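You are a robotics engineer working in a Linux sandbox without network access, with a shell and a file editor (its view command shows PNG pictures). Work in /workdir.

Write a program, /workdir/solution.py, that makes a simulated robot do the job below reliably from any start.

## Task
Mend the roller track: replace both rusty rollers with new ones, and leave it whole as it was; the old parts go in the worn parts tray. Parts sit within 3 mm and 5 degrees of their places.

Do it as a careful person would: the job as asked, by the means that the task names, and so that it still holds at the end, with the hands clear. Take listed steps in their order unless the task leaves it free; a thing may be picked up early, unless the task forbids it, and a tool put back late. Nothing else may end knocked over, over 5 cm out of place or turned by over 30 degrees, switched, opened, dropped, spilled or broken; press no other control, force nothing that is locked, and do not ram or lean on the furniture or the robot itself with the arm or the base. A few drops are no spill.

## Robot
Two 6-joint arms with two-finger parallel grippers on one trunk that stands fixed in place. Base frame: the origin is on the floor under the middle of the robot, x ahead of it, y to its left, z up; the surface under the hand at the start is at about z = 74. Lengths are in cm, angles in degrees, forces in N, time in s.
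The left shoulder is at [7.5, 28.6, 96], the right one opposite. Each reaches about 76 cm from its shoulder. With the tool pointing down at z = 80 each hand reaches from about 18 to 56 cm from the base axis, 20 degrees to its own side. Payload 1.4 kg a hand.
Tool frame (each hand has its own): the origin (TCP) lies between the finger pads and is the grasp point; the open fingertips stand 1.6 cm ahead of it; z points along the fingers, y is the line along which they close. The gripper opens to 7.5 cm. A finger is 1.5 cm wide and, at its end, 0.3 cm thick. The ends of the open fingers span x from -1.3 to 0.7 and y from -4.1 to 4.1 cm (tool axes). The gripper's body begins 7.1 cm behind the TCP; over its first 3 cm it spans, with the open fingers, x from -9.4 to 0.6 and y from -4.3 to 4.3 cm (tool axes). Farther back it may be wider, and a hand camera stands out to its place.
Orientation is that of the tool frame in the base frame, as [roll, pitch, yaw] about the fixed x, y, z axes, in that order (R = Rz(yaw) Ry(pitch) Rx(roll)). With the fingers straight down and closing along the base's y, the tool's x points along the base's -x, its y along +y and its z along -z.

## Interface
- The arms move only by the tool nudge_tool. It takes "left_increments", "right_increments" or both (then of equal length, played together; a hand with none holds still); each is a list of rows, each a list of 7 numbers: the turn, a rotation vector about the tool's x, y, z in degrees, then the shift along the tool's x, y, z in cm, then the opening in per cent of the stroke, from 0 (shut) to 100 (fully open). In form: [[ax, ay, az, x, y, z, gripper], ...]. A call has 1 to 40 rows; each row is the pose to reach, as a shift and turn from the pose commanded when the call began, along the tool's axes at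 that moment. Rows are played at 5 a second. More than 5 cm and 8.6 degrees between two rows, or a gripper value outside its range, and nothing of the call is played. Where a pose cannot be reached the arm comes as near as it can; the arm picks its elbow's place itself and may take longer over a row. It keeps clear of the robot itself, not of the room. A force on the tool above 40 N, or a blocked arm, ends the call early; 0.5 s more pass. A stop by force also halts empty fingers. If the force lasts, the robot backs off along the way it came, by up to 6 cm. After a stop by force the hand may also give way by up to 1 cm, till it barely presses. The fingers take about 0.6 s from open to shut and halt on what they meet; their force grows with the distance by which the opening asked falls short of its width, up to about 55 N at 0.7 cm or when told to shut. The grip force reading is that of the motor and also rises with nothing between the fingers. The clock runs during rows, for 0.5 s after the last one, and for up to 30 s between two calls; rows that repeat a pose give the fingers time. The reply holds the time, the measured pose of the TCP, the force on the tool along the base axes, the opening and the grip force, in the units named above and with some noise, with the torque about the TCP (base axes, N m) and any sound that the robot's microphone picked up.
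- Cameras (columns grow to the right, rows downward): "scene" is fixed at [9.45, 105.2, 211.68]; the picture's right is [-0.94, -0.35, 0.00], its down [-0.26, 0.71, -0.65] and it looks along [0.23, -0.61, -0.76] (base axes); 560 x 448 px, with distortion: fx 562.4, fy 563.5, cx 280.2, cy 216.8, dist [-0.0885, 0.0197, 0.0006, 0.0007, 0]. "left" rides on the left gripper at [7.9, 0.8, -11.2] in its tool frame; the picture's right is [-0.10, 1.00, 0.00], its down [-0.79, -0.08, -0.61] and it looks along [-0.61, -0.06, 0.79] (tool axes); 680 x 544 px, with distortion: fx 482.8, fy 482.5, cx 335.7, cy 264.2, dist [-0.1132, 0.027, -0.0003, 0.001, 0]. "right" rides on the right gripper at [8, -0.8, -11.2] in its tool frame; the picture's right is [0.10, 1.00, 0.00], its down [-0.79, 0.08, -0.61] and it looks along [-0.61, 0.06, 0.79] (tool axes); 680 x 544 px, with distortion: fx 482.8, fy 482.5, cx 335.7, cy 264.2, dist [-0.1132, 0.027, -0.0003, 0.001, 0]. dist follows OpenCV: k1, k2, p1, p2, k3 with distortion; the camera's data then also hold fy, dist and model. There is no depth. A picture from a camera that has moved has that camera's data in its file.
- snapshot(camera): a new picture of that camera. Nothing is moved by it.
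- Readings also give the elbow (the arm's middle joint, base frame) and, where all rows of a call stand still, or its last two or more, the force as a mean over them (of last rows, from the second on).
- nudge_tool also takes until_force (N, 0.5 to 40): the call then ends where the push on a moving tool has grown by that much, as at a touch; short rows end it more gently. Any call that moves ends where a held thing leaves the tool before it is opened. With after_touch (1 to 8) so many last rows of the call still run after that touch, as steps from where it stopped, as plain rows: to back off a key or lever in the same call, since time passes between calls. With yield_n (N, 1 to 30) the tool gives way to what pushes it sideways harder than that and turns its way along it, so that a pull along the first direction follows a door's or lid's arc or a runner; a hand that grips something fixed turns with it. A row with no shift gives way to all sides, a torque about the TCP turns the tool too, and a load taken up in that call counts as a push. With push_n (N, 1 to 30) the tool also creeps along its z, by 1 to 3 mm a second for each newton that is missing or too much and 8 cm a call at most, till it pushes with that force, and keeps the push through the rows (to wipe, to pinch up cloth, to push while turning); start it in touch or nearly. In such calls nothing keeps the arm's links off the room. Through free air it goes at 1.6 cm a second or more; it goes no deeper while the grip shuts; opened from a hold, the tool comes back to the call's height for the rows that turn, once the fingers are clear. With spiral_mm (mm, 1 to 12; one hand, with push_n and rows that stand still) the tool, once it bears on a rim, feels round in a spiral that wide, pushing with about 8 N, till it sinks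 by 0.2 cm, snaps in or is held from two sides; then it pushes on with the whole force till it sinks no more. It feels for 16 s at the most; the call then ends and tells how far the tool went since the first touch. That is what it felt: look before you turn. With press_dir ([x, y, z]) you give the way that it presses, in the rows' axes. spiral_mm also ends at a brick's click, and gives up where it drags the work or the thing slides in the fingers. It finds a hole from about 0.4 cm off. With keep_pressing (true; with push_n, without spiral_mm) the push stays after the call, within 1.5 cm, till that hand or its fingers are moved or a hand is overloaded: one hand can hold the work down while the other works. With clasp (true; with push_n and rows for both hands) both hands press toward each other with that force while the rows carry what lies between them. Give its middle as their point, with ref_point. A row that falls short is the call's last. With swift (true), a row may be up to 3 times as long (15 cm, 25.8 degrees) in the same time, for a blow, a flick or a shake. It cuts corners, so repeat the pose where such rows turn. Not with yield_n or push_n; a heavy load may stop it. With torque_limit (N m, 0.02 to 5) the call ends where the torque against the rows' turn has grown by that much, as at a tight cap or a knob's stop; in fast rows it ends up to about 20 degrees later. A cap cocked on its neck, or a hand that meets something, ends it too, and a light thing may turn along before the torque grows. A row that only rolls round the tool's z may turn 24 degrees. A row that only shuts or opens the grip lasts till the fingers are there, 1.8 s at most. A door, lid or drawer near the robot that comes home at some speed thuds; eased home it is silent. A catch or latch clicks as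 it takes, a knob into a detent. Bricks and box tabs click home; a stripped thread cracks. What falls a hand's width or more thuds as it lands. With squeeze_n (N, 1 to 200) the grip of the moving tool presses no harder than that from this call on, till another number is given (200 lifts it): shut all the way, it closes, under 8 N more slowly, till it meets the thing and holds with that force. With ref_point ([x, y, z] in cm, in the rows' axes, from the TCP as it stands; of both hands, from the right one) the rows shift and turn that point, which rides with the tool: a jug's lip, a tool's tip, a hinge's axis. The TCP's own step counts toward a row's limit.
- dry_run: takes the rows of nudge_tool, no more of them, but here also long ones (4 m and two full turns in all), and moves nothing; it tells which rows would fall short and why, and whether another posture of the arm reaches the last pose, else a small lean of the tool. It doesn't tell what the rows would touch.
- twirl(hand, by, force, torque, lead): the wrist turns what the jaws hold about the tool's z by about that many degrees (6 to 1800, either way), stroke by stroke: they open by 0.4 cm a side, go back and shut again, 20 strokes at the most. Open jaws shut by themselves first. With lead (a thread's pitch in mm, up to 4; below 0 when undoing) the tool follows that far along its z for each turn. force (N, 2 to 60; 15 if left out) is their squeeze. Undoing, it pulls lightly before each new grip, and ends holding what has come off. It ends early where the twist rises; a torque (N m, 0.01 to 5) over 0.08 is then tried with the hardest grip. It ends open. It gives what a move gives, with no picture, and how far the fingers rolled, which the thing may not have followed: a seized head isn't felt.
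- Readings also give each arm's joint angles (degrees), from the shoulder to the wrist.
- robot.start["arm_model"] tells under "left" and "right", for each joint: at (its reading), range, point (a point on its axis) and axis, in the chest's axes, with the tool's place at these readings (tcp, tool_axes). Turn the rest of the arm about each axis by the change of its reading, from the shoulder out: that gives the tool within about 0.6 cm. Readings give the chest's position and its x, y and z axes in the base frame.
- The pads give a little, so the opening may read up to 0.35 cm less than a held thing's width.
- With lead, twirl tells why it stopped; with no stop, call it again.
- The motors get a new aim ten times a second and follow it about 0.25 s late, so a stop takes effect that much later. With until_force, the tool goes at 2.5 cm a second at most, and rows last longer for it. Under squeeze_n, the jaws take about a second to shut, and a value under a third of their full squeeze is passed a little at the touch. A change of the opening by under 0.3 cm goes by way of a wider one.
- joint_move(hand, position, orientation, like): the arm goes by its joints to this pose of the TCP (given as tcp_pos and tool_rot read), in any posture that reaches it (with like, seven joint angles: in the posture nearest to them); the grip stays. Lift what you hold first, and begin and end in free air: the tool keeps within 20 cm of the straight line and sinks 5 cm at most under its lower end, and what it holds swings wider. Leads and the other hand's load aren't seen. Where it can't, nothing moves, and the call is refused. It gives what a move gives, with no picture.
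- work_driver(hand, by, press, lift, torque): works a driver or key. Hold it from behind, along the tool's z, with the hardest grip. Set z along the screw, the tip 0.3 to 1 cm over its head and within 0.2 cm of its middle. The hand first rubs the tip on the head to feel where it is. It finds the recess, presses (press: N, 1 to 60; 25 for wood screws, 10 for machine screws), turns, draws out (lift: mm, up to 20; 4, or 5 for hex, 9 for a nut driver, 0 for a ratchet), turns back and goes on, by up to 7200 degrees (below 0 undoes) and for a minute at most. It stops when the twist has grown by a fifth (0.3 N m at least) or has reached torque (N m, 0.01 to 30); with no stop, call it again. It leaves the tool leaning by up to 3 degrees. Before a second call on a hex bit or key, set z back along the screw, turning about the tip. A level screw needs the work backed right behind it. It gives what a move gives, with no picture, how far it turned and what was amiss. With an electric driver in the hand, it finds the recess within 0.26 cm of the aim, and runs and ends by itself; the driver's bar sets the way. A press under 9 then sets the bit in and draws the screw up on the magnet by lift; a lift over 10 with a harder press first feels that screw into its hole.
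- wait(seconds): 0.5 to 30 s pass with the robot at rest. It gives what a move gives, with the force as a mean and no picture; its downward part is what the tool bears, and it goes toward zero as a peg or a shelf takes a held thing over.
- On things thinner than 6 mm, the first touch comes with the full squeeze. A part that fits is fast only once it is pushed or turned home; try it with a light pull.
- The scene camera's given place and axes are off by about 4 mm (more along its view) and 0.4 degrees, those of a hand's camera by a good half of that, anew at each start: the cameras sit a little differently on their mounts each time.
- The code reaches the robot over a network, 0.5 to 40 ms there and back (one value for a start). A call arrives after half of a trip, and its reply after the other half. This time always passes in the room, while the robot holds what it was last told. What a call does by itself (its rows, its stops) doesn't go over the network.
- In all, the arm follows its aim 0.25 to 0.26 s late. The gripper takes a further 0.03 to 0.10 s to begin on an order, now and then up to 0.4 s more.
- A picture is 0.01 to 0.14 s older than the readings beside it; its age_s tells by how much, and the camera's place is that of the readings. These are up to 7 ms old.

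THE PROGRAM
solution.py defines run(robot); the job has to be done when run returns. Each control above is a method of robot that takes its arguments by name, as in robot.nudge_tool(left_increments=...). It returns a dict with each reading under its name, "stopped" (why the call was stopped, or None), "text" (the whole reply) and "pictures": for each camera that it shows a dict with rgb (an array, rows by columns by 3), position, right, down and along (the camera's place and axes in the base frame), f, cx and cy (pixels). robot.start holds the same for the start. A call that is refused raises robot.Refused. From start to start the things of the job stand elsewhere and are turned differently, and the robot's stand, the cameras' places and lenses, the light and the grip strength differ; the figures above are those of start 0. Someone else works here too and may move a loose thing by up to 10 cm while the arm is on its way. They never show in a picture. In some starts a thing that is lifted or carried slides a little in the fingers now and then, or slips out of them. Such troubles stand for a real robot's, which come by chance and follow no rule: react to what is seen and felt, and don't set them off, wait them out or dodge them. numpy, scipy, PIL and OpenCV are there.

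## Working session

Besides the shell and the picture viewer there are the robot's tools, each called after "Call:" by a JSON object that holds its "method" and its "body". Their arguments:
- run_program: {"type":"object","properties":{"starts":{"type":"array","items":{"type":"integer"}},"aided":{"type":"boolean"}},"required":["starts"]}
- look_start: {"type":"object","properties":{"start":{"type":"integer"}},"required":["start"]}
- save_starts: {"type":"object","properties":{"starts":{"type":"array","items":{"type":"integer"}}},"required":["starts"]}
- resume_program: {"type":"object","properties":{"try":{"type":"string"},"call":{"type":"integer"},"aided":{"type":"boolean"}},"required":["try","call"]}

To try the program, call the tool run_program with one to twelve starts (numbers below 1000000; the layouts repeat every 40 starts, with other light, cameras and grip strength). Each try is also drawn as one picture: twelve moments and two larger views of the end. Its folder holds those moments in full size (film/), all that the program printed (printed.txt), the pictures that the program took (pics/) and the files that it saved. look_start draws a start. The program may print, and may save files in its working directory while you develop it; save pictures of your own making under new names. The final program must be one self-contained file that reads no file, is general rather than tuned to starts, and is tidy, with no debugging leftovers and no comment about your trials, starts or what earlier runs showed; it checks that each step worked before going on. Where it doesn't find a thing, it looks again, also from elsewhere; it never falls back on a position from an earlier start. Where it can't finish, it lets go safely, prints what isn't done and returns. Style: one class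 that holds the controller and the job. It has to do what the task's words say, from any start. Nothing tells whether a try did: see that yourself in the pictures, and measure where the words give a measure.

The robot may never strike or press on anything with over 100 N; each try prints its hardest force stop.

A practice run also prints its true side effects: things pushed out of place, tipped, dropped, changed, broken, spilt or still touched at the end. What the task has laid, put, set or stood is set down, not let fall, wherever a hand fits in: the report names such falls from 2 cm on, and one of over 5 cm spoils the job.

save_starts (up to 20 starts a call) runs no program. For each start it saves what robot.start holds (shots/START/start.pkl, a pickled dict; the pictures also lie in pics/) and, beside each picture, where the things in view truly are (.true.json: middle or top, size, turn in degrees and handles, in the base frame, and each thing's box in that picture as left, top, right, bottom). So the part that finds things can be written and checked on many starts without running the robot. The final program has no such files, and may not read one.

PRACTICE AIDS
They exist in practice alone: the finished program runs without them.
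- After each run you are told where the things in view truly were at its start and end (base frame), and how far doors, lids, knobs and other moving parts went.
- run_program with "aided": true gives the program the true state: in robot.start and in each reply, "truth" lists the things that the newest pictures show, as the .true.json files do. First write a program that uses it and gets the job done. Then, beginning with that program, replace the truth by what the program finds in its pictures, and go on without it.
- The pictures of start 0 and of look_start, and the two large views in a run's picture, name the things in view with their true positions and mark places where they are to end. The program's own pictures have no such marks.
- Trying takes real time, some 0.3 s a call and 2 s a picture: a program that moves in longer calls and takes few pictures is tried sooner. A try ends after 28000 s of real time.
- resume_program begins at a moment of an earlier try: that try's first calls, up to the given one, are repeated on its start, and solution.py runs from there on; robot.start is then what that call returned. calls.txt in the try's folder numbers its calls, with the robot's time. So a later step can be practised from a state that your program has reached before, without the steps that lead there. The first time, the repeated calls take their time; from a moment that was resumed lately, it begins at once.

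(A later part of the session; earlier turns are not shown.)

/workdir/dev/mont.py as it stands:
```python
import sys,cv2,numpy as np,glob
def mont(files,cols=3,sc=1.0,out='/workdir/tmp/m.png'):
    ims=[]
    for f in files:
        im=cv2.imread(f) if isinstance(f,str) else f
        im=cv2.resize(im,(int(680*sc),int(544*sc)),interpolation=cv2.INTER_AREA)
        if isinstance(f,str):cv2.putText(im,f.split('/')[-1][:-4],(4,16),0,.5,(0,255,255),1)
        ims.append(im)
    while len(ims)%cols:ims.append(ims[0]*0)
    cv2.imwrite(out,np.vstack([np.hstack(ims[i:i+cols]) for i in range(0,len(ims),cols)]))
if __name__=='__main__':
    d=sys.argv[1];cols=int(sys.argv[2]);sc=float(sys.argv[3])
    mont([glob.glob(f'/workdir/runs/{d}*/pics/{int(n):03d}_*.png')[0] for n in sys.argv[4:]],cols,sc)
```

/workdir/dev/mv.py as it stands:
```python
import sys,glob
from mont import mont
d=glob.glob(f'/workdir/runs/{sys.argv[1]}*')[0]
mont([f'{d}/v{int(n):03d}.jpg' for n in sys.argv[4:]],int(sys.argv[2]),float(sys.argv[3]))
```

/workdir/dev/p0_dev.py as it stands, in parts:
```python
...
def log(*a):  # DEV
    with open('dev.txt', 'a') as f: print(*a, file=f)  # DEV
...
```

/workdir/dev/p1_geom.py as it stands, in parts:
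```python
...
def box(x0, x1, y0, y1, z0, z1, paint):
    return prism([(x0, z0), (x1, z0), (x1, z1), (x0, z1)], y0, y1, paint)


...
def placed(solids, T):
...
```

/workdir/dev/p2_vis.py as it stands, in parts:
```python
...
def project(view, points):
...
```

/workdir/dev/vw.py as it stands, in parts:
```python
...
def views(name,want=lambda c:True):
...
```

```bash
cd /workdir/dev; python3 mv.py 018_start59 3 0.6 17 18 19 20 21 22
```

```text
(no output)
```

View /workdir/tmp/m.png

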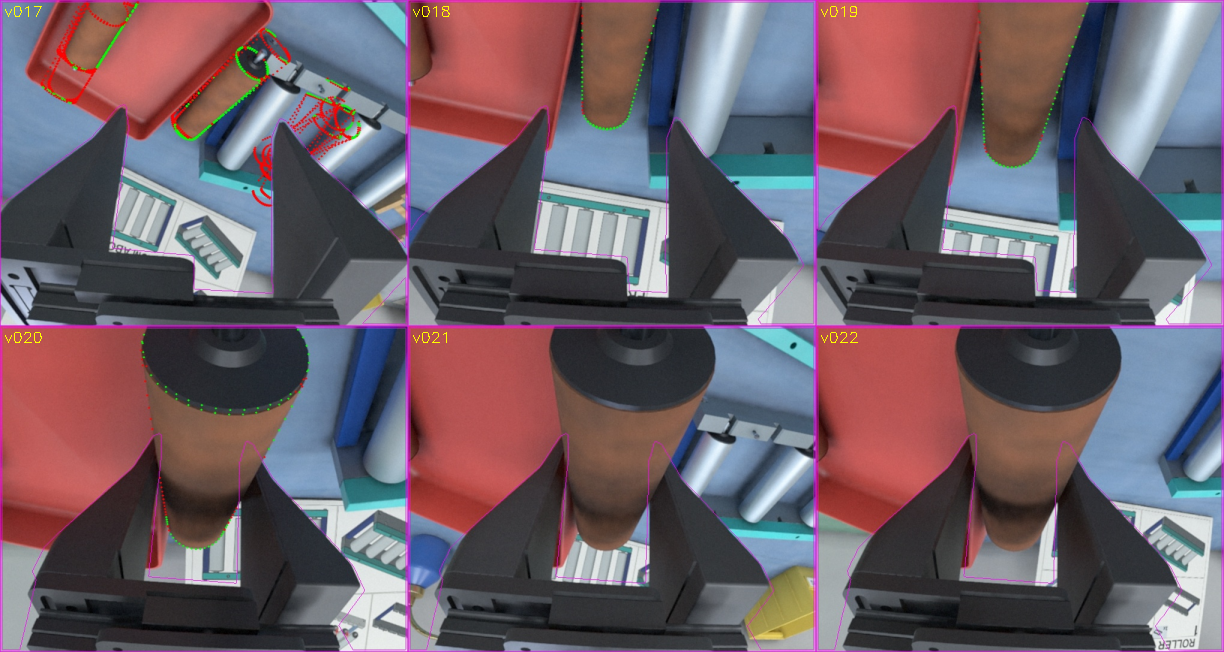

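```bash
cd /workdir/runs/018_start61; cat printed.txt; grep -v '^  track' dev.txt | cut -c1-170 | sed -n '/DROP/,$p' | grep -v '^  part.*sup 0.[0-4]' | head -50; grep -n 'move' ../018_start59/dev.txt | sed -n 36,46p | cut -c1-170
```

```text
Trouble: the left arm stopped: injected
Trouble: the fingers met something on their way down
Trouble: the fingers met something on their way down
Trouble: the right arm stopped: stopped in row 6 (right hand): the force on the tool passed its limit at 40 N (the readings are from after the stop); the commanded pose is now the measured one
Trouble: the fingers met something on their way down
Trouble: the fingers met something on their way down
Trouble: the right arm stopped: stopped in row 6 (right hand): the force on the tool passed its limit at 40 N (the readings are from after the stop); the commanded pose is now the measured one
Trouble: the right arm stopped: stopped in row 3 (right hand): the force on the tool passed its limit at 40 N (the readings are from after the stop); the commanded pose is now the measured one
Trouble: the right arm stopped: stopped in row 3 (right hand): the force on the tool passed its limit at 40 N (the readings are from after the stop); the commanded pose is now the measured one
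Trouble: the fingers met something on their way down
Trouble: the fingers met something on their way down
Trouble: the fingers met something on their way down
Not done: slot 2 is empty; slot 4 is empty; the near rail is off
END 509.4 50 12
DROP [-18.84  -7.74  14.  ]
STOPPED 144.1 [48.14 13.65 87.87] [-18.55  -8.11  13.87] 7 injected
TROUBLE the left arm stopped: injected
  move l t 146.8 at [39.03 12.73 97.47] off [ 0.05 -0.06  0.02  0.14 -0.01 -0.13] F [0.9, -0.1, -0.1] w 7.5
  part 20 [47.72 15.53 75.76] [-0.28  0.03 -0.84 -0.1   0.34 -0.35] sup 0.87 153 [0.08 0.01 0.13 0.01 0.42 0.14]
  part 20 [49.33 -7.59 76.36] [ 0.83  0.41 -0.24 -0.21 -0.45  1.2 ] sup 0.54 13 [0.51 0.29 0.72 0.01 3.52 1.5 ]
  part 20 [53.76  4.91 76.43] [-0.74  0.41 -0.17 -0.91 -2.03 -0.93] sup 1.00 34 [0.5  0.05 0.66 0.01 1.92 0.32]
  part 20 [ 63.23 -12.11  75.68] [-1.27 -0.61 -0.92 -0.37 -0.01 -0.36] sup 0.95 19 [1.3  0.75 0.64 0.01 2.6  2.99]
  part 20 [62.5  13.34 81.07] [ 1.36 -0.53 -0.27  0.78  0.04  0.26] sup 0.51 82 [0.03 0.11 0.09 0.01 1.07 1.26]
  part 20 [47.66 15.51 75.87] [ 2.16  0.51 -5.13 -0.19  0.66 -0.37] sup 0.90 154 [0.08 0.01 0.12 0.01 0.38 0.13]
  part 20 [52.59  5.34 77.93] [ 1.09 -0.16 -3.07  0.84  1.9  -0.4 ] sup 0.69 90 [0.16 0.03 0.2  0.01 1.11 0.21]
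  part 20 [52.59  5.33 78.1 ] [ 0.   -0.    0.17 -0.37 -0.91 -0.16] sup 0.83 72 [0.25 0.02 0.31 0.01 0.73 0.23]
  part 20 [49.49 14.72 75.86] [ 0.33 -1.18 -0.62  4.87 -4.12 10.65] sup 0.53 89 [0.19 0.03 0.16 0.01 0.4  0.22]
  part 20 [46.72 15.24 76.09] [-0.18 -0.09 -2.21 -3.5  13.35 -1.36] sup 0.65 79 [0.11 0.02 0.26 0.01 2.15 0.25]
  part 20 [47.76 15.53 75.7 ] [ 1.05  0.29 -0.39 -2.79  9.95 -0.02] sup 0.88 154 [0.05 0.01 0.13 0.01 0.4  0.14]
  part 20 [64.03 15.16 78.73] [ 0.05 -0.29 -0.03 -3.93 -0.32 -4.14] sup 0.53 89 [0.08 0.2  0.16 0.01 0.65 0.82]
  part 20 [51.45  5.93 77.2 ] [-0.97  0.67 -1.1  -0.1   0.63  0.75] sup 0.89 32 [0.31 0.07 0.76 0.01 3.71 0.5 ]
  part 20 [42.55 14.12 76.65] [-0.56 -0.06 -1.65  0.77 -2.95 -0.11] sup 0.65 57 [0.35 0.03 0.25 0.01 2.63 0.35]
  part 20 [42.74 14.16 76.58] [ 0.2   0.05 -0.07 -0.38  1.34  0.13] sup 0.64 57 [0.29 0.03 0.21 0.01 1.75 0.33]
  part 20 [45.09 14.76 77.71] [ 3.2   0.93 -0.59 -0.08  3.57 -2.37] sup 0.55 57 [0.18 0.02 0.38 0.01 2.75 0.3 ]
  part 20 [45.42 14.85 77.41] [ 0.33  0.1  -0.3  -0.47  1.62  0.11] sup 0.58 60 [0.13 0.02 0.27 0.01 1.76 0.27]
search a stray roller 20 [49.51 14.78] [47.66 15.51 75.87]
option [47.66 15.51] 4.5 1 right 3.5
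option [47.66 15.51] 0 3 right 3.5
option [47.66 15.51] 2.5 3 right 4.4
PICK right 7 [47.66 15.51 75.87] -164.37022361329767 [3.  0.  0.3] -39.0
  move l t 162.9 at [ 25.93  42.15 100.06] off [-0.07  0.15  0.06  0.27  0.19  0.17] F [0.6, 0.2, 0.7] w 7.5
  move r t 168.0 at [44.5  15.   83.28] off [-0.28  0.3  -0.43  0.02  0.07  0.28] F [-0.5, -1.0, 1.1] w 6.2
  part 21 [47.54 15.5  76.36] [-0.13 -0.02  0.49  0.19 -0.68  0.29] sup 0.99 67 [0.27 0.01 0.05 0.01 0.77 0.16]
  move r t 169.4 at [44.51 15.06 80.64] off [-0.14  0.39  0.38  0.25 -0.28  0.13] F [0.0, -0.4, 2.8] w 6.2
  part 22 [47.41 15.5  76.3 ] [-0.12  0.01 -0.05  0.04 -0.14 -0.11] sup 0.93 103 [0.06 0.01 0.02 0.01 0.15 0.08]
  move r t 172.2 at [44.99 16.28 79.14] off [ 0.47  1.59  2.54  2.46 -3.7   0.37] F [-0.1, 1.9, 4.5] w 6.2
TROUBLE the fingers met something on their way down
  move r t 175.2 at [44.06 15.   82.81] off [-0.47  0.31  0.22  0.41  0.02  0.63] F [2.2, 2.3, -0.6] w 7.5
  move r t 180.5 at [ 25.68 -42.1   99.95] off [-0.32 -0.1  -0.05 -0.1   0.04 -0.23] F [1.3, 0.1, 1.1] w 7.5
  move l t 183.8 at [40.8  23.61 97.31] off [ 0.14 -0.01 -0.14  0.01  0.03 -0.16] F [-2.0, 0.1, -0.8] w 7.5
  part 23 [47.72 15.81 75.88] [-0.28 -0.19 -0.72 -0.25  0.85 -0.82] sup 0.81 141 [0.03 0.06 0.1  0.01 0.67 0.42]
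  part 23 [54.31  4.31 76.57] [ 0.31  0.31 -0.03 -0.09 -0.2  -0.74] sup 1.00 27 [0.67 0.34 0.71 0.01 3.46 1.65]
  part 23 [52.74  5.77 77.92] [ 1.24 -2.23 -3.08  0.5   1.12 -1.62] sup 0.77 84 [0.27 0.15 0.27 0.01 1.06 0.62]
  part 23 [52.83  5.67 77.84] [ 0.09 -0.1  -0.08 -0.18 -0.46  0.36] sup 0.88 109 [0.22 0.14 0.24 0.01 0.53 0.38]
  part 23 [47.69 15.83 75.93] [ 1.19 -2.67 -5.07 -0.43  1.39 -1.11] sup 0.83 138 [0.03 0.06 0.11 0.01 0.65 0.41]
  part 23 [51.71  5.17 75.9 ] [-1.21 -0.59 -2.4   1.94  1.69 -3.34] sup 0.80 39 [0.18 0.33 0.56 0.01 2.54 1.54]
  part 23 [52.33  5.43 76.97] [-1.75  0.19 -1.33 -2.69 -5.78  3.17] sup 0.88 58 [0.53 0.22 0.46 0.01 2.76 1.51]
  part 23 [47.24 16.38 76.93] [ -0.37  -0.8   -1.37   2.76 -10.4    5.25] sup 0.59 99 [0.11 0.1  0.14 0.01 0.67 0.49]
  part 23 [47.66 15.87 76.01] [ 0.42 -0.51 -0.93  1.28 -4.35  3.6 ] sup 0.84 142 [0.04 0.06 0.1  0.01 0.6  0.41]
  part 23 [48.03 15.55 75.28] [ 1.64 -1.28 -3.02 -1.19  5.6  -4.79] sup 0.52 83 [0.05 0.11 0.19 0.01 1.72 1.03]
  part 23 [48.04 15.51 75.23] [ 0.   -0.04 -0.05 -2.39  7.56 -3.8 ] sup 0.72 118 [0.02 0.05 0.07 0.01 1.14 0.73]
  part 23 [64.66 10.29 78.46] [ 1.88 -0.14  0.16 -0.44  0.34 -2.15] sup 0.52 34 [0.88 0.25 0.43 0.01 2.99 1.97]
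search a stray roller 23 [47.66 15.51] [47.66 15.87 76.01]
option [47.66 15.87] 4.5 1 right 3.5
81:  move r t 101.7 at [ 50.81 -15.62  80.06] off [-0.03  0.11 -0.09 -0.22 -0.15 -0.09] F [-1.5, 0.3, -1.4] w 3.92
82:  move r t 103.4 at [ 48.66 -15.95  80.28] off [-0.07  0.18  0.03  0.11  0.14  0.23] F [1.3, 0.7, -2.7] w 3.92
83:  move r t 105.1 at [ 48.48 -16.07  84.03] off [-0.24  0.06 -0.12  0.08  0.23  0.23] F [0.3, 0.0, -3.5] w 3.92
87:  move r t 111.2 at [ 39.78 -42.88  97.58] off [-0.02 -0.11  0.13 -0.28 -0.11 -0.36] F [-0.5, -0.1, -0.6] w 7.5
91:  move r t 113.3 at [ 42.44 -36.38  97.36] off [-0.09  0.13 -0.09  0.15  0.09  0.45] F [-1.4, 1.1, -0.8] w 7.5
116:  move r t 121.2 at [ 51.6  -28.54  85.81] off [ 0.13  0.13  0.07  0.05 -0.08 -0.18] F [-0.9, -0.1, -0.3] w 6.2
118:  move r t 123.4 at [ 51.55 -28.53  81.9 ] off [ 0.05  0.04  0.03  0.13  0.02 -0.04] F [-0.3, 0.2, 1.3] w 6.2
120:  move r t 125.9 at [ 51.26 -28.67  78.23] off [-0.11 -0.04 -0.05 -0.32 -0.03 -0.12] F [1.6, 0.3, 0.4] w 6.2
121:  move r t 134.2 at [ 50.64 -28.31  82.1 ] off [-0.73  0.25 -1.18  0.87  1.99 -0.27] F [-0.2, 0.5, -7.4] w 4.28
122:  move r t 137.5 at [ 49.28 -35.84  83.48] off [-1.01  0.67 -0.52  2.36  2.52  0.1 ] F [0.3, 0.4, -3.5] w 4.2
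125:  move r t 142.0 at [ 39.18 -42.04  96.48] off [-0.62  0.73 -0.97  2.8   2.14 -0.07] F [-0.2, 0.3, -8.8] w 4.28
```

```bash
cd /workdir/dev; python3 mv.py 018_start61 3 0.6 20 21 22 23 24 25; grep -h 'move' ../runs/01[678]*/dev.txt | grep -o 'w [0-9.]*$' | awk '{print $2}' | awk '$1>3.3 && $1<4.8' | sort -n | uniq -c | tr '\n' ';'
```

```text
      9 3.75;      2 3.77;      9 3.84;      5 3.85;     13 3.86;      6 3.88;      6 3.89;     55 3.9;    163 3.91;    486 3.92;    145 3.93;    213 3.94;     19 3.95;     13 3.96;      2 3.99;      4 4.0;      4 4.03;      1 4.04;      3 4.06;      1 4.07;      4 4.08;      6 4.09;     37 4.1;      9 4.11;      4 4.12;      3 4.13;      2 4.16;      4 4.18;     24 4.19;     48 4.2;     21 4.21;      9 4.22;      4 4.28;      2 4.75;
```

View /workdir/tmp/m.png

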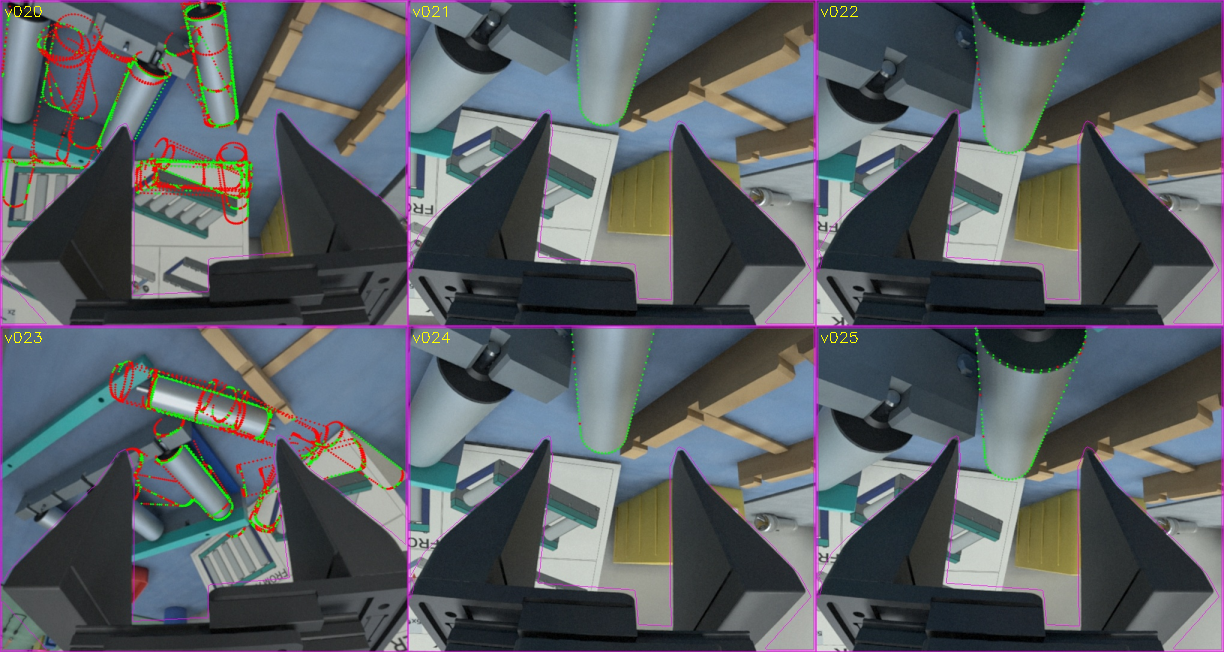

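```bash
cd /workdir/runs; for d in 01[678]*; do echo -n "$d: "; grep 'move' $d/dev.txt | awk '{print $2, $NF}' | awk '$2>3.3 && $2<4.8 {printf "%s%.1f\n", $1, $2}' | sort | uniq -c | awk '{printf "%s(%s) ", $2, $1}'; echo; done; cat ../shots/0/pics/*scene*.true.json | python3 -c "
import json,sys
for t in json.load(sys.stdin)['things'] if False else json.load(open('/workdir/shots/0/pics/000_scene.true.json')): print(t)" 2>&1 | cut -c1-220 | head -20
```

```text
016_start12: l3.9(14) r3.9(15) r4.1(3) r4.2(3) 
016_start17: l3.9(10) r3.9(15) r4.2(6) 
016_start18: l3.9(19) l4.1(6) l4.2(3) r3.9(14) 
016_start30: l3.9(15) r3.9(20) r4.1(3) r4.2(3) 
016_start31: l3.9(17) r3.9(18) r4.0(3) r4.2(3) r4.8(2) 
016_start32: l3.9(5) r3.8(1) r3.9(19) r4.2(6) 
016_start38: l3.9(10) r3.9(15) r4.2(6) 
016_start39: l3.9(5) r3.8(1) r3.9(19) r4.1(6) r4.2(3) 
016_start4: l3.9(5) r3.9(20) r4.1(3) r4.2(3) 
016_start7: l3.9(10) r3.8(1) r3.9(19) r4.1(3) r4.2(3) 
017_start40: l3.9(5) r3.8(11) r3.9(18) r4.0(3) r4.1(3) r4.2(3) 
017_start41: l3.9(10) r3.8(1) r3.9(16) r4.1(3) r4.2(3) 
017_start42: l3.9(10) r3.8(1) r3.9(16) r4.1(3) r4.2(3) 
017_start43: l3.9(12) r3.9(86) r4.2(3) 
017_start45: l3.9(11) r3.8(1) r3.9(16) r4.1(3) r4.2(3) 
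017_start48: l3.9(12) l4.0(3) r3.9(16) r4.2(3) 
017_start49: l3.9(10) r3.9(14) r4.1(3) r4.2(3) 
017_start50: l3.9(10) r3.8(1) r3.9(16) r4.1(3) r4.2(3) 
017_start51: r3.9(27) r4.1(3) r4.2(3) 
017_start53: l3.9(12) r3.9(88) r4.2(3) 
018_start55: l3.9(12) r3.9(28) r4.1(3) r4.2(3) 
018_start59: r3.9(135) r4.0(3) r4.1(2) r4.2(12) r4.3(4) 
018_start60: l3.9(7) r3.9(22) r4.1(3) r4.2(3) 
018_start61: l3.9(1) r3.9(16) r4.2(3) 
018_start62: l3.9(12) r3.8(1) r3.9(41) r4.1(3) r4.2(3) 
018_start63: l3.9(10) r3.9(18) r4.1(3) r4.2(3) 
018_start64: l3.9(7) r3.9(21) r4.2(3) 
018_start65: l4.0(11) r3.8(1) r3.9(14) r4.0(11) r4.2(3) 
018_start66: l3.9(5) l4.0(6) r3.9(23) r4.1(3) r4.2(3) 
018_start67: l3.9(4) l4.0(3) r3.9(27) r4.1(5) r4.2(3) 
time_s
things
```

```bash
cd /workdir/runs/018_start62; cat printed.txt; grep -v '^  track' dev.txt | cut -c1-170 | sed -n '/DROP/,$p' | grep -v '^  part.*sup 0.[0-6]' | head -70
```

```text
Trouble: the right arm stopped: injected
Trouble: the fingers met something on their way down
Trouble: the right hand cannot reach there
Trouble: the right hand cannot reach there
Trouble: the left arm stopped: stopped in row 9 (left hand): the held thing left the tool; the commanded pose is now the measured one
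The track is mended and the rusty rollers are in the tray.
END 525.9 69 5
DROP [19.95  3.86 12.64]
STOPPED 112.5 [ 59.7  -37.28  87.23] [20.62  3.61 13.23] 2 injected
TROUBLE the right arm stopped: injected
  move r t 115.1 at [ 46.78 -53.22  95.39] off [-0.32 -0.38  0.11  0.03  0.32 -0.37] F [0.3, -0.4, -0.4] w 7.48
  tray 16 (array([ 61. , -50.5]), np.float64(171.0)) 321.85638
search the tray 16 [ 61.  -50.5] [ 61.  -50.5  74. ]
rust in tray 59.5 1
  move r t 117.7 at [ 46.77 -42.35  95.51] off [ 0.26  0.27  0.24 -0.06 -0.42  0.35] F [1.7, -0.4, 0.8] w 7.48
  part 17 [ 58.68 -38.29  75.92] [-0.32  0.21 -0.68  0.   -0.09  0.51] sup 0.72 129 [0.1  0.04 0.12 0.01 0.35 0.2 ]
  part 17 [ 58.67 -38.29  75.93] [-0.01 -0.    0.01  0.    0.02  0.04] sup 0.72 130 [0.09 0.04 0.12 0.01 0.34 0.2 ]
  part 17 [ 58.51 -38.36  76.12] [ 1.33  0.59 -1.49  0.04 -3.54 -1.29] sup 0.72 131 [0.11 0.04 0.1  0.01 0.34 0.19]
  part 17 [ 58.51 -38.36  76.12] [ 0.95  0.42 -1.06  0.02 -2.57 -1.  ] sup 0.73 133 [0.1  0.04 0.11 0.01 0.33 0.19]
search a stray roller 17 [ 59.56 -37.28] [ 58.51 -38.36  76.12]
option [ 58.51 -38.36] 0 None right 1.5
option [ 58.51 -38.36] 2.5 None right 4.5
  scene [-0.28  0.47  0.33  0.17 -0.16  0.13] sup 0.73 1019
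  spot 11.053061413764954 [37.   7.5 76. ] -59.99999999999999 [-28.17  -8.24]
PICK right 2 [ 58.51 -38.36  76.12] -179.18199264455507 [0.  0.  0.3] -20.0
  move r t 127.4 at [ 58.46 -38.09  83.64] off [-0.06  0.2  -0.29 -0.2  -0.09  0.17] F [-0.2, -0.8, 0.2] w 6.18
  part 18 [ 59.03 -38.13  76.05] [ 0.52  0.24 -0.08 -0.1   0.96 -0.24] sup 0.90 74 [0.2  0.03 0.08 0.01 1.12 0.18]
  move r t 129.6 at [ 58.97 -38.01  79.98] off [-0.07  0.08  0.04  0.07  0.24 -0.23] F [-3.9, 0.3, 1.1] w 6.2
  part 19 [ 58.96 -38.06  76.03] [-0.06  0.07 -0.01  0.01 -0.96 -0.02] sup 0.82 69 [0.18 0.01 0.05 0.01 0.76 0.14]
  move r t 132.1 at [ 60.04 -38.5   79.71] off [ 1.07 -0.44  3.38 -1.67 -2.77 -0.59] F [-3.8, 1.0, 12.3] w 6.18
TROUBLE the fingers met something on their way down
  move r t 135.2 at [ 58.97 -37.96  82.32] off [ 0.    0.04 -0.01 -0.29  0.19  0.06] F [0.2, 0.5, -1.1] w 7.48
  move r t 138.6 at [ 47.84 -29.59  95.37] off [ 0.28 -0.11  0.09 -0.02 -0.63  0.22] F [1.3, 0.4, 0.4] w 7.48
  part 20 [ 58.65 -38.2   75.91] [ 0.06 -0.05 -0.08  0.02 -0.26  0.15] sup 0.71 130 [0.07 0.07 0.11 0.01 0.37 0.23]
  part 20 [ 58.65 -38.2   75.91] [ 0.12 -0.09 -0.16  0.04 -0.57  0.29] sup 0.70 129 [0.07 0.07 0.11 0.01 0.37 0.24]
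search a stray roller 20 [ 58.51 -38.36] [ 58.65 -38.2   75.91]
option [ 58.65 -38.2 ] 0 None right -1.4
option [ 58.65 -38.2 ] 2.5 None right 3.7
  scene [-0.28  0.44  0.32  0.13 -0.1   0.11] sup 0.72 993
  spot 11.053061413764954 [37.   7.5 76. ] -59.99999999999999 [-28.17  -8.24]
PICK right 2 [ 58.65 -38.2   75.91] -179.12886093989718 [0.  0.  0.3] -20.0
  move r t 147.9 at [ 58.56 -38.24  83.52] off [-0.09 -0.04 -0.2   0.12  0.2  -0.37] F [-0.3, -0.4, 1.5] w 6.28
  part 21 [ 58.93 -38.3   76.  ] [ 0.28 -0.1   0.09 -0.01  1.56 -0.52] sup 0.88 72 [0.19 0.01 0.09 0.01 1.16 0.18]
  move r t 150.2 at [ 58.62 -38.48  79.85] off [-0.31 -0.18 -0.05 -0.1   0.23 -0.32] F [-2.4, 0.4, -0.4] w 6.28
  part 22 [ 58.89 -38.34  76.02] [-0.04 -0.04  0.02  0.   -0.34 -0.1 ] sup 0.86 71 [0.19 0.01 0.05 0.01 0.7  0.13]
  move r t 152.9 at [ 59.41 -38.17  76.87] off [ 0.52  0.17  0.55  0.33 -0.92 -0.18] F [0.1, 1.1, 2.8] w 6.28
  move r t 156.6 at [ 58.65 -38.51  80.93] off [-0.24 -0.17 -0.4   0.27  0.78 -0.3 ] F [1.4, -0.4, -4.0] w 3.92
  spot 11.053061413764954 [37.   7.5 76. ] -59.99999999999999 [-28.17  -8.24]
  move r t 162.3 at [36.65  8.09 85.78] off [-0.17  0.28  0.2   0.29 -0.05  0.24] F [-0.6, 0.4, -2.5] w 3.92
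  load 23 [-0.56  0.    0.52] -20.6 sup 0.92 59 [0.04 0.01 0.03 0.01 0.19 0.1 ]
  spot 11.053061413764954 [37.   7.5 76. ] -59.99999999999999 [-28.17  -8.24]
LAY [-28.17  -8.24   2.  ] 16.761821245596913
  move r t 163.3 at [36.5   7.88 83.33] off [-0.22 -0.1  -0.19 -0.2   0.31  0.04] F [-1.0, -1.1, -2.4] w 3.92
  move r t 164.7 at [36.64  8.1  77.32] off [-0.08  0.12 -0.2  -0.14  0.24 -0.1 ] F [1.2, 1.0, -2.3] w 3.92
  move r t 166.4 at [36.53  8.06 76.88] off [-0.19  0.08  0.76  0.02  0.55 -0.01] F [-0.5, 0.4, 6.5] w 3.92
  move r t 167.5 at [36.57  7.89 76.97] off [-0.15 -0.09  0.32 -0.46  0.59 -0.13] F [-1.7, -2.7, -1.2] w 3.92
  move r t 170.6 at [36.54  7.96 82.44] off [-0.18 -0.02 -0.21 -0.06  0.28  0.01] F [0.8, 0.4, 0.0] w 5.32
  move r t 174.6 at [26.84  3.48 97.43] off [ 0.03 -0.18 -0.02 -0.24  0.08  0.16] F [0.1, -0.7, -1.5] w 7.5
  part 24 [36.74  7.07 76.29] [ 0.24  0.57 -0.31 -0.45 -0.26 -0.4 ] sup 0.75 122 [0.02 0.05 0.08 0.01 1.16 0.77]
  part 24 [36.74  7.07 76.29] [ 0.    0.   -0.   -0.01 -0.01 -0.  ] sup 0.75 123 [0.02 0.05 0.07 0.01 1.01 0.68]
  part 24 [36.71  7.05 76.34] [ 3.21  1.55 -4.66 -0.06 -0.03 -0.1 ] sup 0.75 123 [0.02 0.06 0.09 0.01 1.16 0.77]
  part 24 [36.74  7.08 76.28] [ 0.03  0.02 -0.07 -0.47 -0.27 -0.35] sup 0.75 123 [0.02 0.05 0.07 0.01 1.02 0.68]
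  part 24 [36.78  7.09 76.22] [ 0.02  0.02 -0.04  3.82  2.31  2.93] sup 0.75 122 [0.02 0.05 0.07 0.01 1.02 0.74]
  part 24 [36.61  7.01 76.5 ] [  1.3    1.05  -1.8  -13.39  -7.83  -9.84] sup 0.71 111 [0.08 0.09 0.13 0.01 1.18 0.84]
  part 24 [36.68  7.04 76.39] [ 0.07  0.03 -0.11 -1.67 -1.01 -1.27] sup 0.75 123 [0.02 0.06 0.09 0.01 0.97 0.69]
search a stray roller 24 [36.85  7.4 ] [36.74  7.07 76.29]
option [36.74  7.07] 0 None right 2.7
PICK right 2 [36.74  7.07 76.29] -60.40501753982359 [0.  0.  0.3] -25.0
  move r t 185.6 at [37.03  7.01 83.98] off [ 0.29 -0.07 -0.11  0.11 -0.33 -0.2 ] F [-0.6, 0.0, 0.4] w 6.2
  part 25 [36.77  7.35 76.33] [ 0.04  0.28  0.04 -0.21 -0.12  0.6 ] sup 0.94 75 [0.2  0.02 0.08 0.01 1.15 0.18]
  move r t 187.3 at [36.86  7.32 80.29] off [ 0.09 -0.04  0.06  0.08 -0.04  0.12] F [-0.3, -1.4, 1.5] w 6.2
  part 26 [36.63  7.44 76.27] [-0.14  0.09 -0.06  0.92  0.54  0.28] sup 0.96 75 [0.19 0.01 0.04 0.01 0.64 0.12]
  move r t 189.1 at [36.74  7.33 76.34] off [ 0.11 -0.11 -0.23 -0.47 -0.04 -0.01] F [0.1, -0.2, 0.6] w 6.2
  move r t 192.8 at [36.71  7.33 81.5 ] off [ 0.08 -0.1  -0.07  0.04  0.06 -0.07] F [0.3, 0.3, -3.1] w 3.92
  move r t 198.2 at [ 61.09 -47.62  83.64] off [-0.29 -0.12 -0.26 -0.65 -0.74 -0.33] F [-0.7, -0.2, -1.5] w 3.92
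  load 27 [-0.23 -0.    0.23] -22.2 sup 0.68 59 [0.1  0.02 0.06 0.01 0.38 0.11]
  tray 27 (array([ 64., -52.]), np.float64(168.0)) 95.4093
```

```bash
cd /workdir/dev; cat > t60.py <<'E'
import pickle,glob,numpy as np,collections
R=collections.Counter();T=collections.Counter()
for d in sorted(glob.glob('../runs/01[4-8]*')):
    try: start,calls=pickle.load(open(d+'/log.pkl','rb'))
    except Exception as e: print(d,e); continue
    last={'left':100,'right':100}; out=[]
    for n,kw,r in calls:
        if n!='nudge_tool': continue
        (k,rows),=kw.items(); h=k.split('_')[0]
        if rows[-1][6]==0 and last[h]>0:
            w=r[h+'_grip_width']; (R if w>3 else T)[round(w,2)]+=1
            if w>4.0 or 2<w<3.8 or w<1.7: out.append(w)
        last[h]=rows[-1][6]
    if out: print(d,out)
print(sorted(R.items())); print(sorted(T.items()))
E
python3 t60.py; python3 -c "
import json
for t in json.load(open('/workdir/shots/0/pics/000_scene.true.json'))['things']: print(str(t)[:230])"
```

```text
../runs/014_start0 [Errno 2] No such file or directory: '../runs/014_start0/log.pkl'
../runs/014_start1 [Errno 2] No such file or directory: '../runs/014_start1/log.pkl'
../runs/014_start2 [Errno 2] No such file or directory: '../runs/014_start2/log.pkl'
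../runs/014_start3 [Errno 2] No such file or directory: '../runs/014_start3/log.pkl'
../runs/018_start59 [4.18]
[(3.89, 1), (3.9, 4), (3.91, 28), (3.92, 76), (3.93, 27), (3.94, 56), (3.95, 5), (3.96, 3), (4.18, 1)]
[(1.84, 11), (1.85, 24), (1.86, 29), (1.87, 8), (1.88, 1)]
{'name': 'track frame', 'centre': [49.2, -9.3, 77.0], 'size': [34.0, 19.8, 6.0], 'yaw': -91.0, 'tilt': 0, 'foot_top_z': [74.0, 79.9], 'box': [241, 156, 328, 253]}
{'name': 'track roller', 'centre': [49.5, 3.9, 77.8], 'size': [4.0, 18.2, 4.0], 'yaw': -91.0, 'tilt': 0, 'foot_top_z': [75.8, 79.8], 'box': [251, 214, 299, 240]}
{'name': 'track roller', 'centre': [40.3, 25.2, 76.8], 'size': [4.0, 18.2, 4.0], 'yaw': -14.0, 'tilt': 15, 'foot_top_z': [74.3, 79.2], 'box': [258, 270, 298, 317]}
{'name': 'track roller', 'centre': [49.2, -9.3, 77.8], 'size': [4.0, 18.2, 4.0], 'yaw': -91.0, 'tilt': 0, 'foot_top_z': [75.8, 79.8], 'box': [267, 186, 312, 210]}
{'name': 'track roller', 'centre': [46.7, 23.6, 76.8], 'size': [4.0, 18.2, 4.0], 'yaw': -14.0, 'tilt': 15, 'foot_top_z': [74.3, 79.2], 'box': [239, 260, 280, 305]}
{'name': 'track roller', 'centre': [48.9, -22.5, 77.8], 'size': [4.0, 18.2, 4.0], 'yaw': -91.0, 'tilt': 0, 'foot_top_z': [75.8, 79.8], 'box': [283, 160, 322, 181]}
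{'name': 'guide rail', 'centre': [40.3, -9.1, 79.8], 'size': [34.0, 1.9, 2.4], 'yaw': -91.0, 'tilt': 0, 'foot_top_z': [78.6, 81.0], 'box': [295, 191, 325, 244]}
{'name': 'guide rail', 'centre': [58.0, -9.6, 79.8], 'size': [34.0, 1.9, 2.4], 'yaw': -91.0, 'tilt': 0, 'foot_top_z': [78.6, 81.0], 'box': [241, 149, 287, 226]}
{'name': 'rusty roller', 'centre': [49.4, -2.7, 77.8], 'size': [4.0, 18.2, 4.0], 'yaw': -91.0, 'tilt': 0, 'foot_top_z': [75.8, 79.8], 'box': [259, 200, 306, 225]}
{'name': 'rusty roller', 'centre': [49.0, -15.9, 77.8], 'size': [4.0, 18.2, 4.0], 'yaw': -91.0, 'tilt': 0, 'foot_top_z': [75.8, 79.8], 'box': [275, 173, 318, 195]}
{'name': 'worn parts tray', 'top': [45.9, -44.0, 74.4], 'size': [16.4, 23.4], 'yaw': -99.0}
{'name': 'roller rest', 'centre': [49.9, 22.7, 75.6], 'size': [25.0, 19.0, 3.2], 'yaw': -14.0, 'tilt': 0, 'foot_top_z': [74.0, 77.2], 'box': [196, 235, 304, 326]}
{'name': 'worn parts tray', 'centre': [45.9, -44.0, 76.0], 'size': [17.0, 24.0, 4.0], 'yaw': -99.0, 'tilt': 0, 'foot_top_z': [74.0, 78.0], 'box': [293, 110, 371, 157]}
```

```bash
cd /workdir/dev; cat vw.py; cat t58.py; cat ed.py | head -30
```

```text
import sys,glob,pickle,numpy as np
sys.path.insert(0,'/workdir')
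import solution as S
def views(name,want=lambda c:True):
    d=glob.glob('/workdir/runs/'+name)[0]
    st,calls=pickle.load(open(d+'/log.pkl','rb'))
    for k,c in enumerate(pickle.load(open(d+'/views.pkl','rb'))):
        c['n']=k+1
        if not want(c): continue
        v=S.make_view(calls[c['call']][2]['pictures'][c['arm']]);v.T=c['T']
        v.free,v.clear=(np.unpackbits(c[key]).reshape(v.label.shape) for key in('free','clear'))
        yield c,v
import sys,time,glob,pickle,numpy as np,re
from vw import views,S
from types import SimpleNamespace as N
S.log=lambda *a:None
of=S.TrackMender.fit_part;F=[]
def fp(self,view,part,doubt,tries):
    f=of(self,view,part,doubt,tries);F.append((f,tries));return f
S.TrackMender.fit_part=fp
for d in sys.argv[1:]:
    st=pickle.load(open('/workdir/runs/'+d+'/log.pkl','rb'))[0];m=S.TrackMender(N(start=st))
    txt=open('/workdir/runs/'+d+'/dev.txt').read()
    paint=int(re.search(r'FAULT \w+ \((\d)',txt)[1]);txt=txt[txt.index('DROP'):]
    S_=[(int(n),(w,r,pl)) for w,n,pl,r in re.findall(r'search (a stray roller|the rail) (\d+) [\[(]([^\])]*)[\])] (.*)',txt)][:3]
    fa=np.array(S_[0][1][2].replace(',',' ').split(),float);n0=S_[0][0];S_={n:s for n,s in S_ if n<n0+3}
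    for c,v in views(d,lambda c:c['n'] in S_):
        w,r,pl=S_[c['n']]
        m.track,m.slots=c['track'],c['slots'];m.loose_rail=len(c['rails'])==1
        t0=time.time();o='';F.clear()
        for T in m.loose_parts(v,paint,fa):
            f,n=[x for x in F if x[0].T is T][0]
            o+=' | %s %.0f s%.2f n%d %s c%.2f'%(T[:3,3].round(1),np.degrees(np.arcsin(T[2,0])),f.support,f.count,'RE'*(n>4),S.cover(v,S.material(v,paint),T))
        print(d,c['n'],paint,r,o,'%.0fs'%(time.time()-t0),flush=True)
class Ed:
    def __init__(e,f): e.f=f;e.s=open(f).read()
    def sub(e,a,b,new):
        assert e.s.count(a)==1,(a,e.s.count(a))
        i=e.s.index(a);j=e.s.index(b,i+1);e.s=e.s[:i]+new+e.s[j:]
    def rep(e,a,b):
        assert e.s.count(a)==1,(a,e.s.count(a));e.s=e.s.replace(a,b)
    def save(e): open(e.f,'w').write(e.s)
```

```bash
cd /workdir/dev; cat > t61.py <<'E'
from vw import views,S
import numpy as np,cv2
ims=[]
for name,ns in (('018_start59',(17,19)),('018_start61',(20,23))):
  for c,v in views(name,lambda c:c['n'] in ns):
    im=(255*(v.rgb/255)**.7).astype(np.uint8)[:,:,::-1].copy()
    for s in(-1,1):
        b=S.placed([S.box(*sorted((s*15.6,s*17)),-7.8,7.8,0,2.4,S.BLUE)],c['track'])[0]
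        for a,e in b['edges']:
            p=S.project(v,np.linspace(a,e,20)); cv2.polylines(im,[np.rint(p).astype(np.int32)],False,(0,255,255),1)
    ims.append(im)
cv2.imwrite('/workdir/tmp/m.png',np.vstack([np.hstack(ims[:2]),np.hstack(ims[2:])]))
E
python3 t61.py
```

```text
(no output)
```

View /workdir/tmp/m.png

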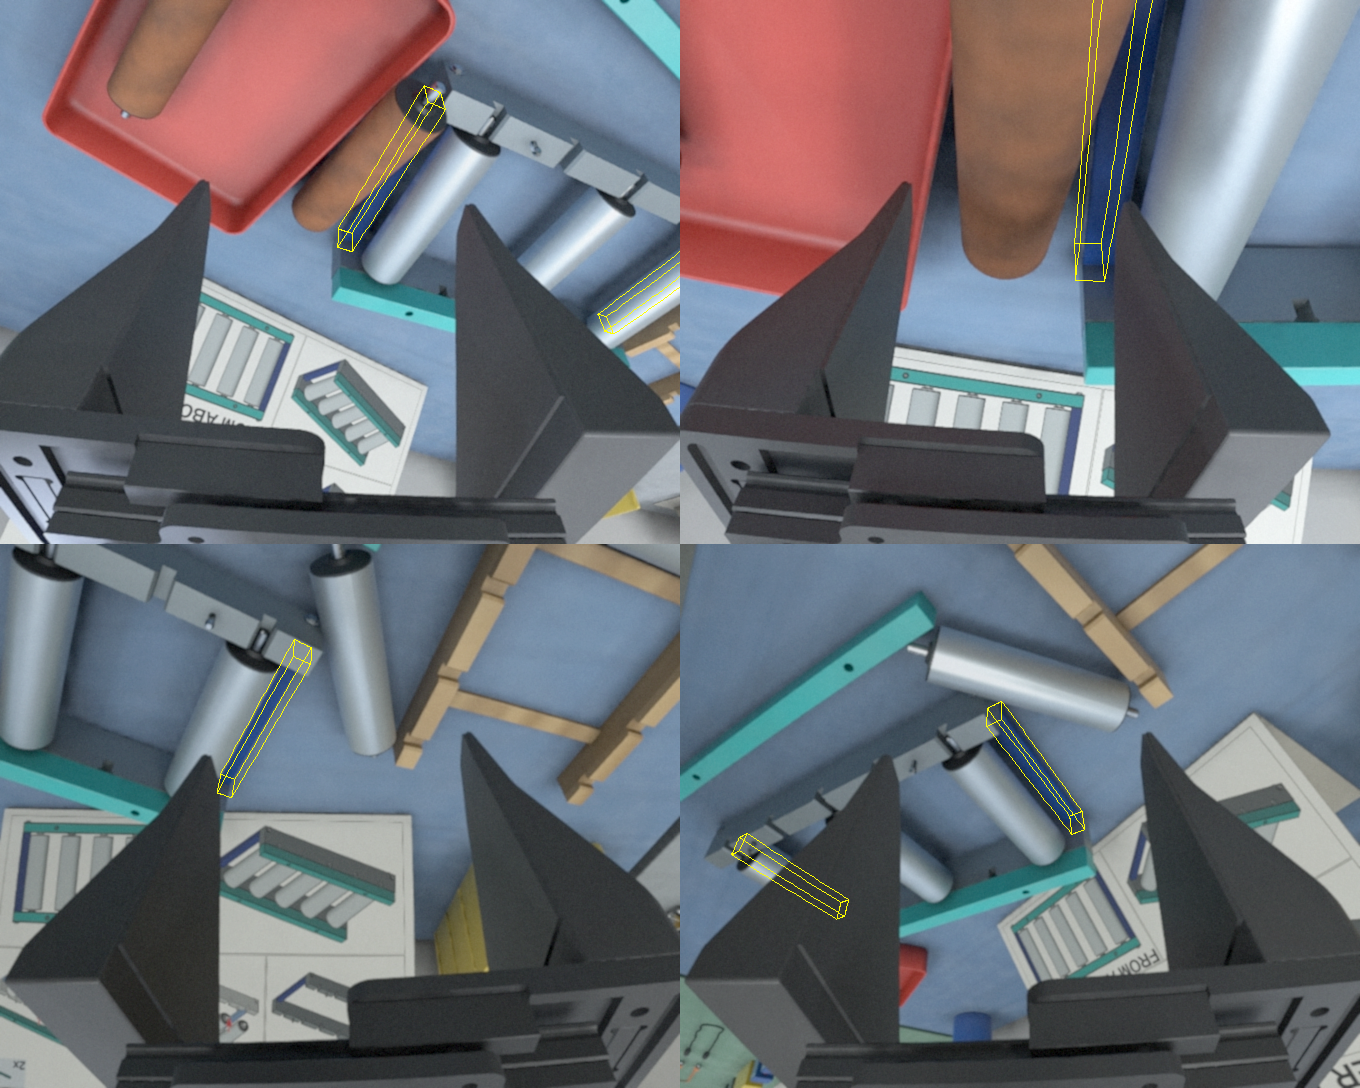

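```bash
cd /workdir/runs/018_start62; grep -v '^  track' dev.txt | cut -c1-150 | sed -n '/load 27/,$p' | grep -v '^  part.*sup 0.[0-6]' | head -42; grep -h 'tray' dev.txt | head -12 | cut -c1-120
```

```text
  load 27 [-0.23 -0.    0.23] -22.2 sup 0.68 59 [0.1  0.02 0.06 0.01 0.38 0.11]
  tray 27 (array([ 64., -52.]), np.float64(168.0)) 95.4093
TROUBLE the right hand cannot reach there
  move r t 200.5 at [ 60.06 -47.95  84.82] off [-1.48  0.59  0.69 -0.95 -2.27 -0.26] F [-1.3, 0.6, -2.3] w 3.92
  load 28 [-0.18  0.    0.27] -22.0 sup 0.66 60 [0.08 0.01 0.06 0.01 0.32 0.1 ]
  tray 28 (array([ 63.5, -52. ]), np.float64(168.0)) 95.09719
TROUBLE the right hand cannot reach there
  spot 6.9582191705703735 [38.  6. 76.] -149.99999999999997 [-26.48  -7.61]
  move r t 208.2 at [37.82  6.3  84.58] off [-0.33  0.21 -0.69 -0.53  0.92  0.54] F [-0.9, 0.0, -2.5] w 3.92
  load 29 [-0.12  0.01  0.31] -21.8 sup 0.81 71 [0.04 0.01 0.03 0.01 0.17 0.09]
  spot 7.255826354026794 [38.  6. 76.] -149.99999999999997 [-26.48  -7.61]
LAY [-26.48  -7.61   2.  ] -73.23817875440307
  move r t 209.2 at [37.91  6.37 83.1 ] off [-0.2   0.31 -0.21 -0.19  0.56  0.37] F [-0.1, -0.1, -1.9] w 3.92
  move r t 210.6 at [38.57  6.84 78.97] off [ 0.47  0.77  1.66  1.14 -1.55  0.04] F [-2.4, -1.0, 2.9] w 3.92
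  move r t 212.3 at [38.5   6.71 78.06] off [ 0.39  0.64  2.15  1.04 -1.38  0.05] F [-2.4, -1.6, 9.6] w 3.92
  move r t 213.2 at [38.5   6.76 78.14] off [ 0.4   0.7   1.53  1.09 -1.46  0.05] F [-2.0, -2.4, 2.0] w 3.92
  move r t 216.3 at [38.    6.16 82.54] off [-0.11  0.1  -0.07 -0.43  0.06  0.18] F [-0.2, 0.3, -0.5] w 5.32
  move r t 219.1 at [36.1  -3.87 97.38] off [-0.17 -0.07 -0.07 -0.08  0.38 -0.35] F [-0.2, 0.1, -1.3] w 7.5
  part 30 [38.57  6.48 77.68] [-0.43 -0.52  1.08  6.5  -8.95 -5.53] sup 0.76 134 [0.04 0.05 0.1  0.01 0.73 0.38]
  part 30 [38.57  6.48 77.68] [ 0.    0.   -0.01  0.06 -0.05 -0.04] sup 0.75 133 [0.03 0.05 0.09 0.01 0.69 0.37]
  part 30 [38.57  6.48 77.69] [-0.07 -0.   -0.08  1.76 -2.41 -1.43] sup 0.75 133 [0.03 0.05 0.1  0.01 0.69 0.37]
  part 30 [38.6   6.69 77.36] [ 0.1   1.06 -0.94 -4.86  6.97  3.5 ] sup 0.74 117 [0.02 0.07 0.13 0.01 1.25 0.67]
  part 30 [38.57  6.51 77.64] [-0.02 -0.18  0.27 -1.63  2.09  1.27] sup 0.76 134 [0.02 0.05 0.1  0.01 0.68 0.39]
search a stray roller 30 [38.41  6.7 ] [38.57  6.48 77.68]
option [38.57  6.48] 0 None right 8.0
PICK right 2 [38.57  6.48 77.68] -149.60409238356198 [0.  0.  0.3] -29.999999999999996
  move r t 227.7 at [38.69  6.68 86.41] off [ 0.14  0.29  0.93  0.63 -0.71  0.23] F [0.7, -0.3, 1.7] w 6.2
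  part 31 [38.53  7.   77.76] [-0.04  0.52  0.08 -0.78  1.26  0.14] sup 0.87 58 [0.18 0.03 0.14 0.01 1.61 0.34]
  move r t 229.8 at [38.4   6.94 81.21] off [-0.1  -0.01 -0.45 -0.33  0.48  0.01] F [-1.2, -0.5, 0.5] w 6.2
  part 32 [38.24  6.86 77.7 ] [-0.28 -0.15 -0.07  0.77 -1.25 -0.14] sup 0.97 69 [0.19 0.01 0.04 0.01 0.58 0.13]
  move r t 231.6 at [38.11  6.9  77.54] off [-0.09  0.07 -0.45 -0.4   0.4   0.1 ] F [0.7, -0.1, 1.4] w 6.2
  move r t 235.5 at [38.14  6.92 82.66] off [-0.07  0.12 -0.33 -0.27  0.37 -0.14] F [-0.8, 0.6, -4.5] w 3.92
  move r t 241.5 at [ 61.03 -49.08  83.76] off [-0.11 -0.52  0.02 -0.29  0.03 -0.43] F [-0.3, -0.5, -2.7] w 3.92
  load 33 [ 0.23  0.01 -0.21] -29.6 sup 0.68 69 [0.03 0.01 0.02 0.01 0.11 0.08]
  tray 33 (array([ 63. , -51.5]), np.float64(171.0)) 84.845856
  move r t 242.6 at [ 61.1  -48.31  82.34] off [-0.04 -0.17  0.15 -0.21 -0.09  0.15] F [3.9, -1.4, -2.5] w 3.92
  move r t 243.9 at [ 60.9  -48.14  76.95] off [-0.24  0.01 -0.24  0.03  0.38  0.15] F [1.2, 0.0, -1.8] w 3.92
  move r t 245.9 at [ 60.77 -48.1   76.36] off [-0.37  0.05  0.57 -0.11  0.6   0.05] F [-0.2, -0.1, 6.7] w 3.92
  move r t 246.8 at [ 60.8  -48.11  76.44] off [-0.34  0.04  0.25 -0.31  0.42 -0.05] F [-0.9, -0.5, 0.1] w 3.92
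  move r t 249.9 at [ 60.93 -48.01  82.33] off [-0.21  0.14  0.14 -0.17  0.11  0.05] F [-0.5, 0.3, -1.2] w 4.92
  move r t 252.7 at [ 46.76 -53.24  95.35] off [-0.21  0.11  0.07 -0.05 -0.22 -0.29] F [1.9, -0.5, 0.2] w 7.5
  tray 34 (array([ 62., -52.]), np.float64(171.0)) 250.89835
  tray 5 (array([ 60.5, -50.5]), np.float64(171.0)) 330.87753
search the tray 5 (42, -40) [ 60.5 -50.5  74. ]
  tray 6 (array([ 61. , -50.5]), np.float64(171.0)) 399.5396
search the tray 6 [ 60.5 -50.5] [ 61.  -50.5  74. ]
rust in tray 0.0 0
  tray 12 (array([ 62., -51.]), np.float64(171.0)) 119.5985
  tray 13 (array([ 61. , -50.5]), np.float64(171.0)) 330.53955
search the tray 13 [ 60.95 -50.83] [ 61.  -50.5  74. ]
rust in tray 62.0 1
  tray 16 (array([ 61. , -50.5]), np.float64(171.0)) 321.85638
search the tray 16 [ 61.  -50.5] [ 61.  -50.5  74. ]
rust in tray 59.5 1
```

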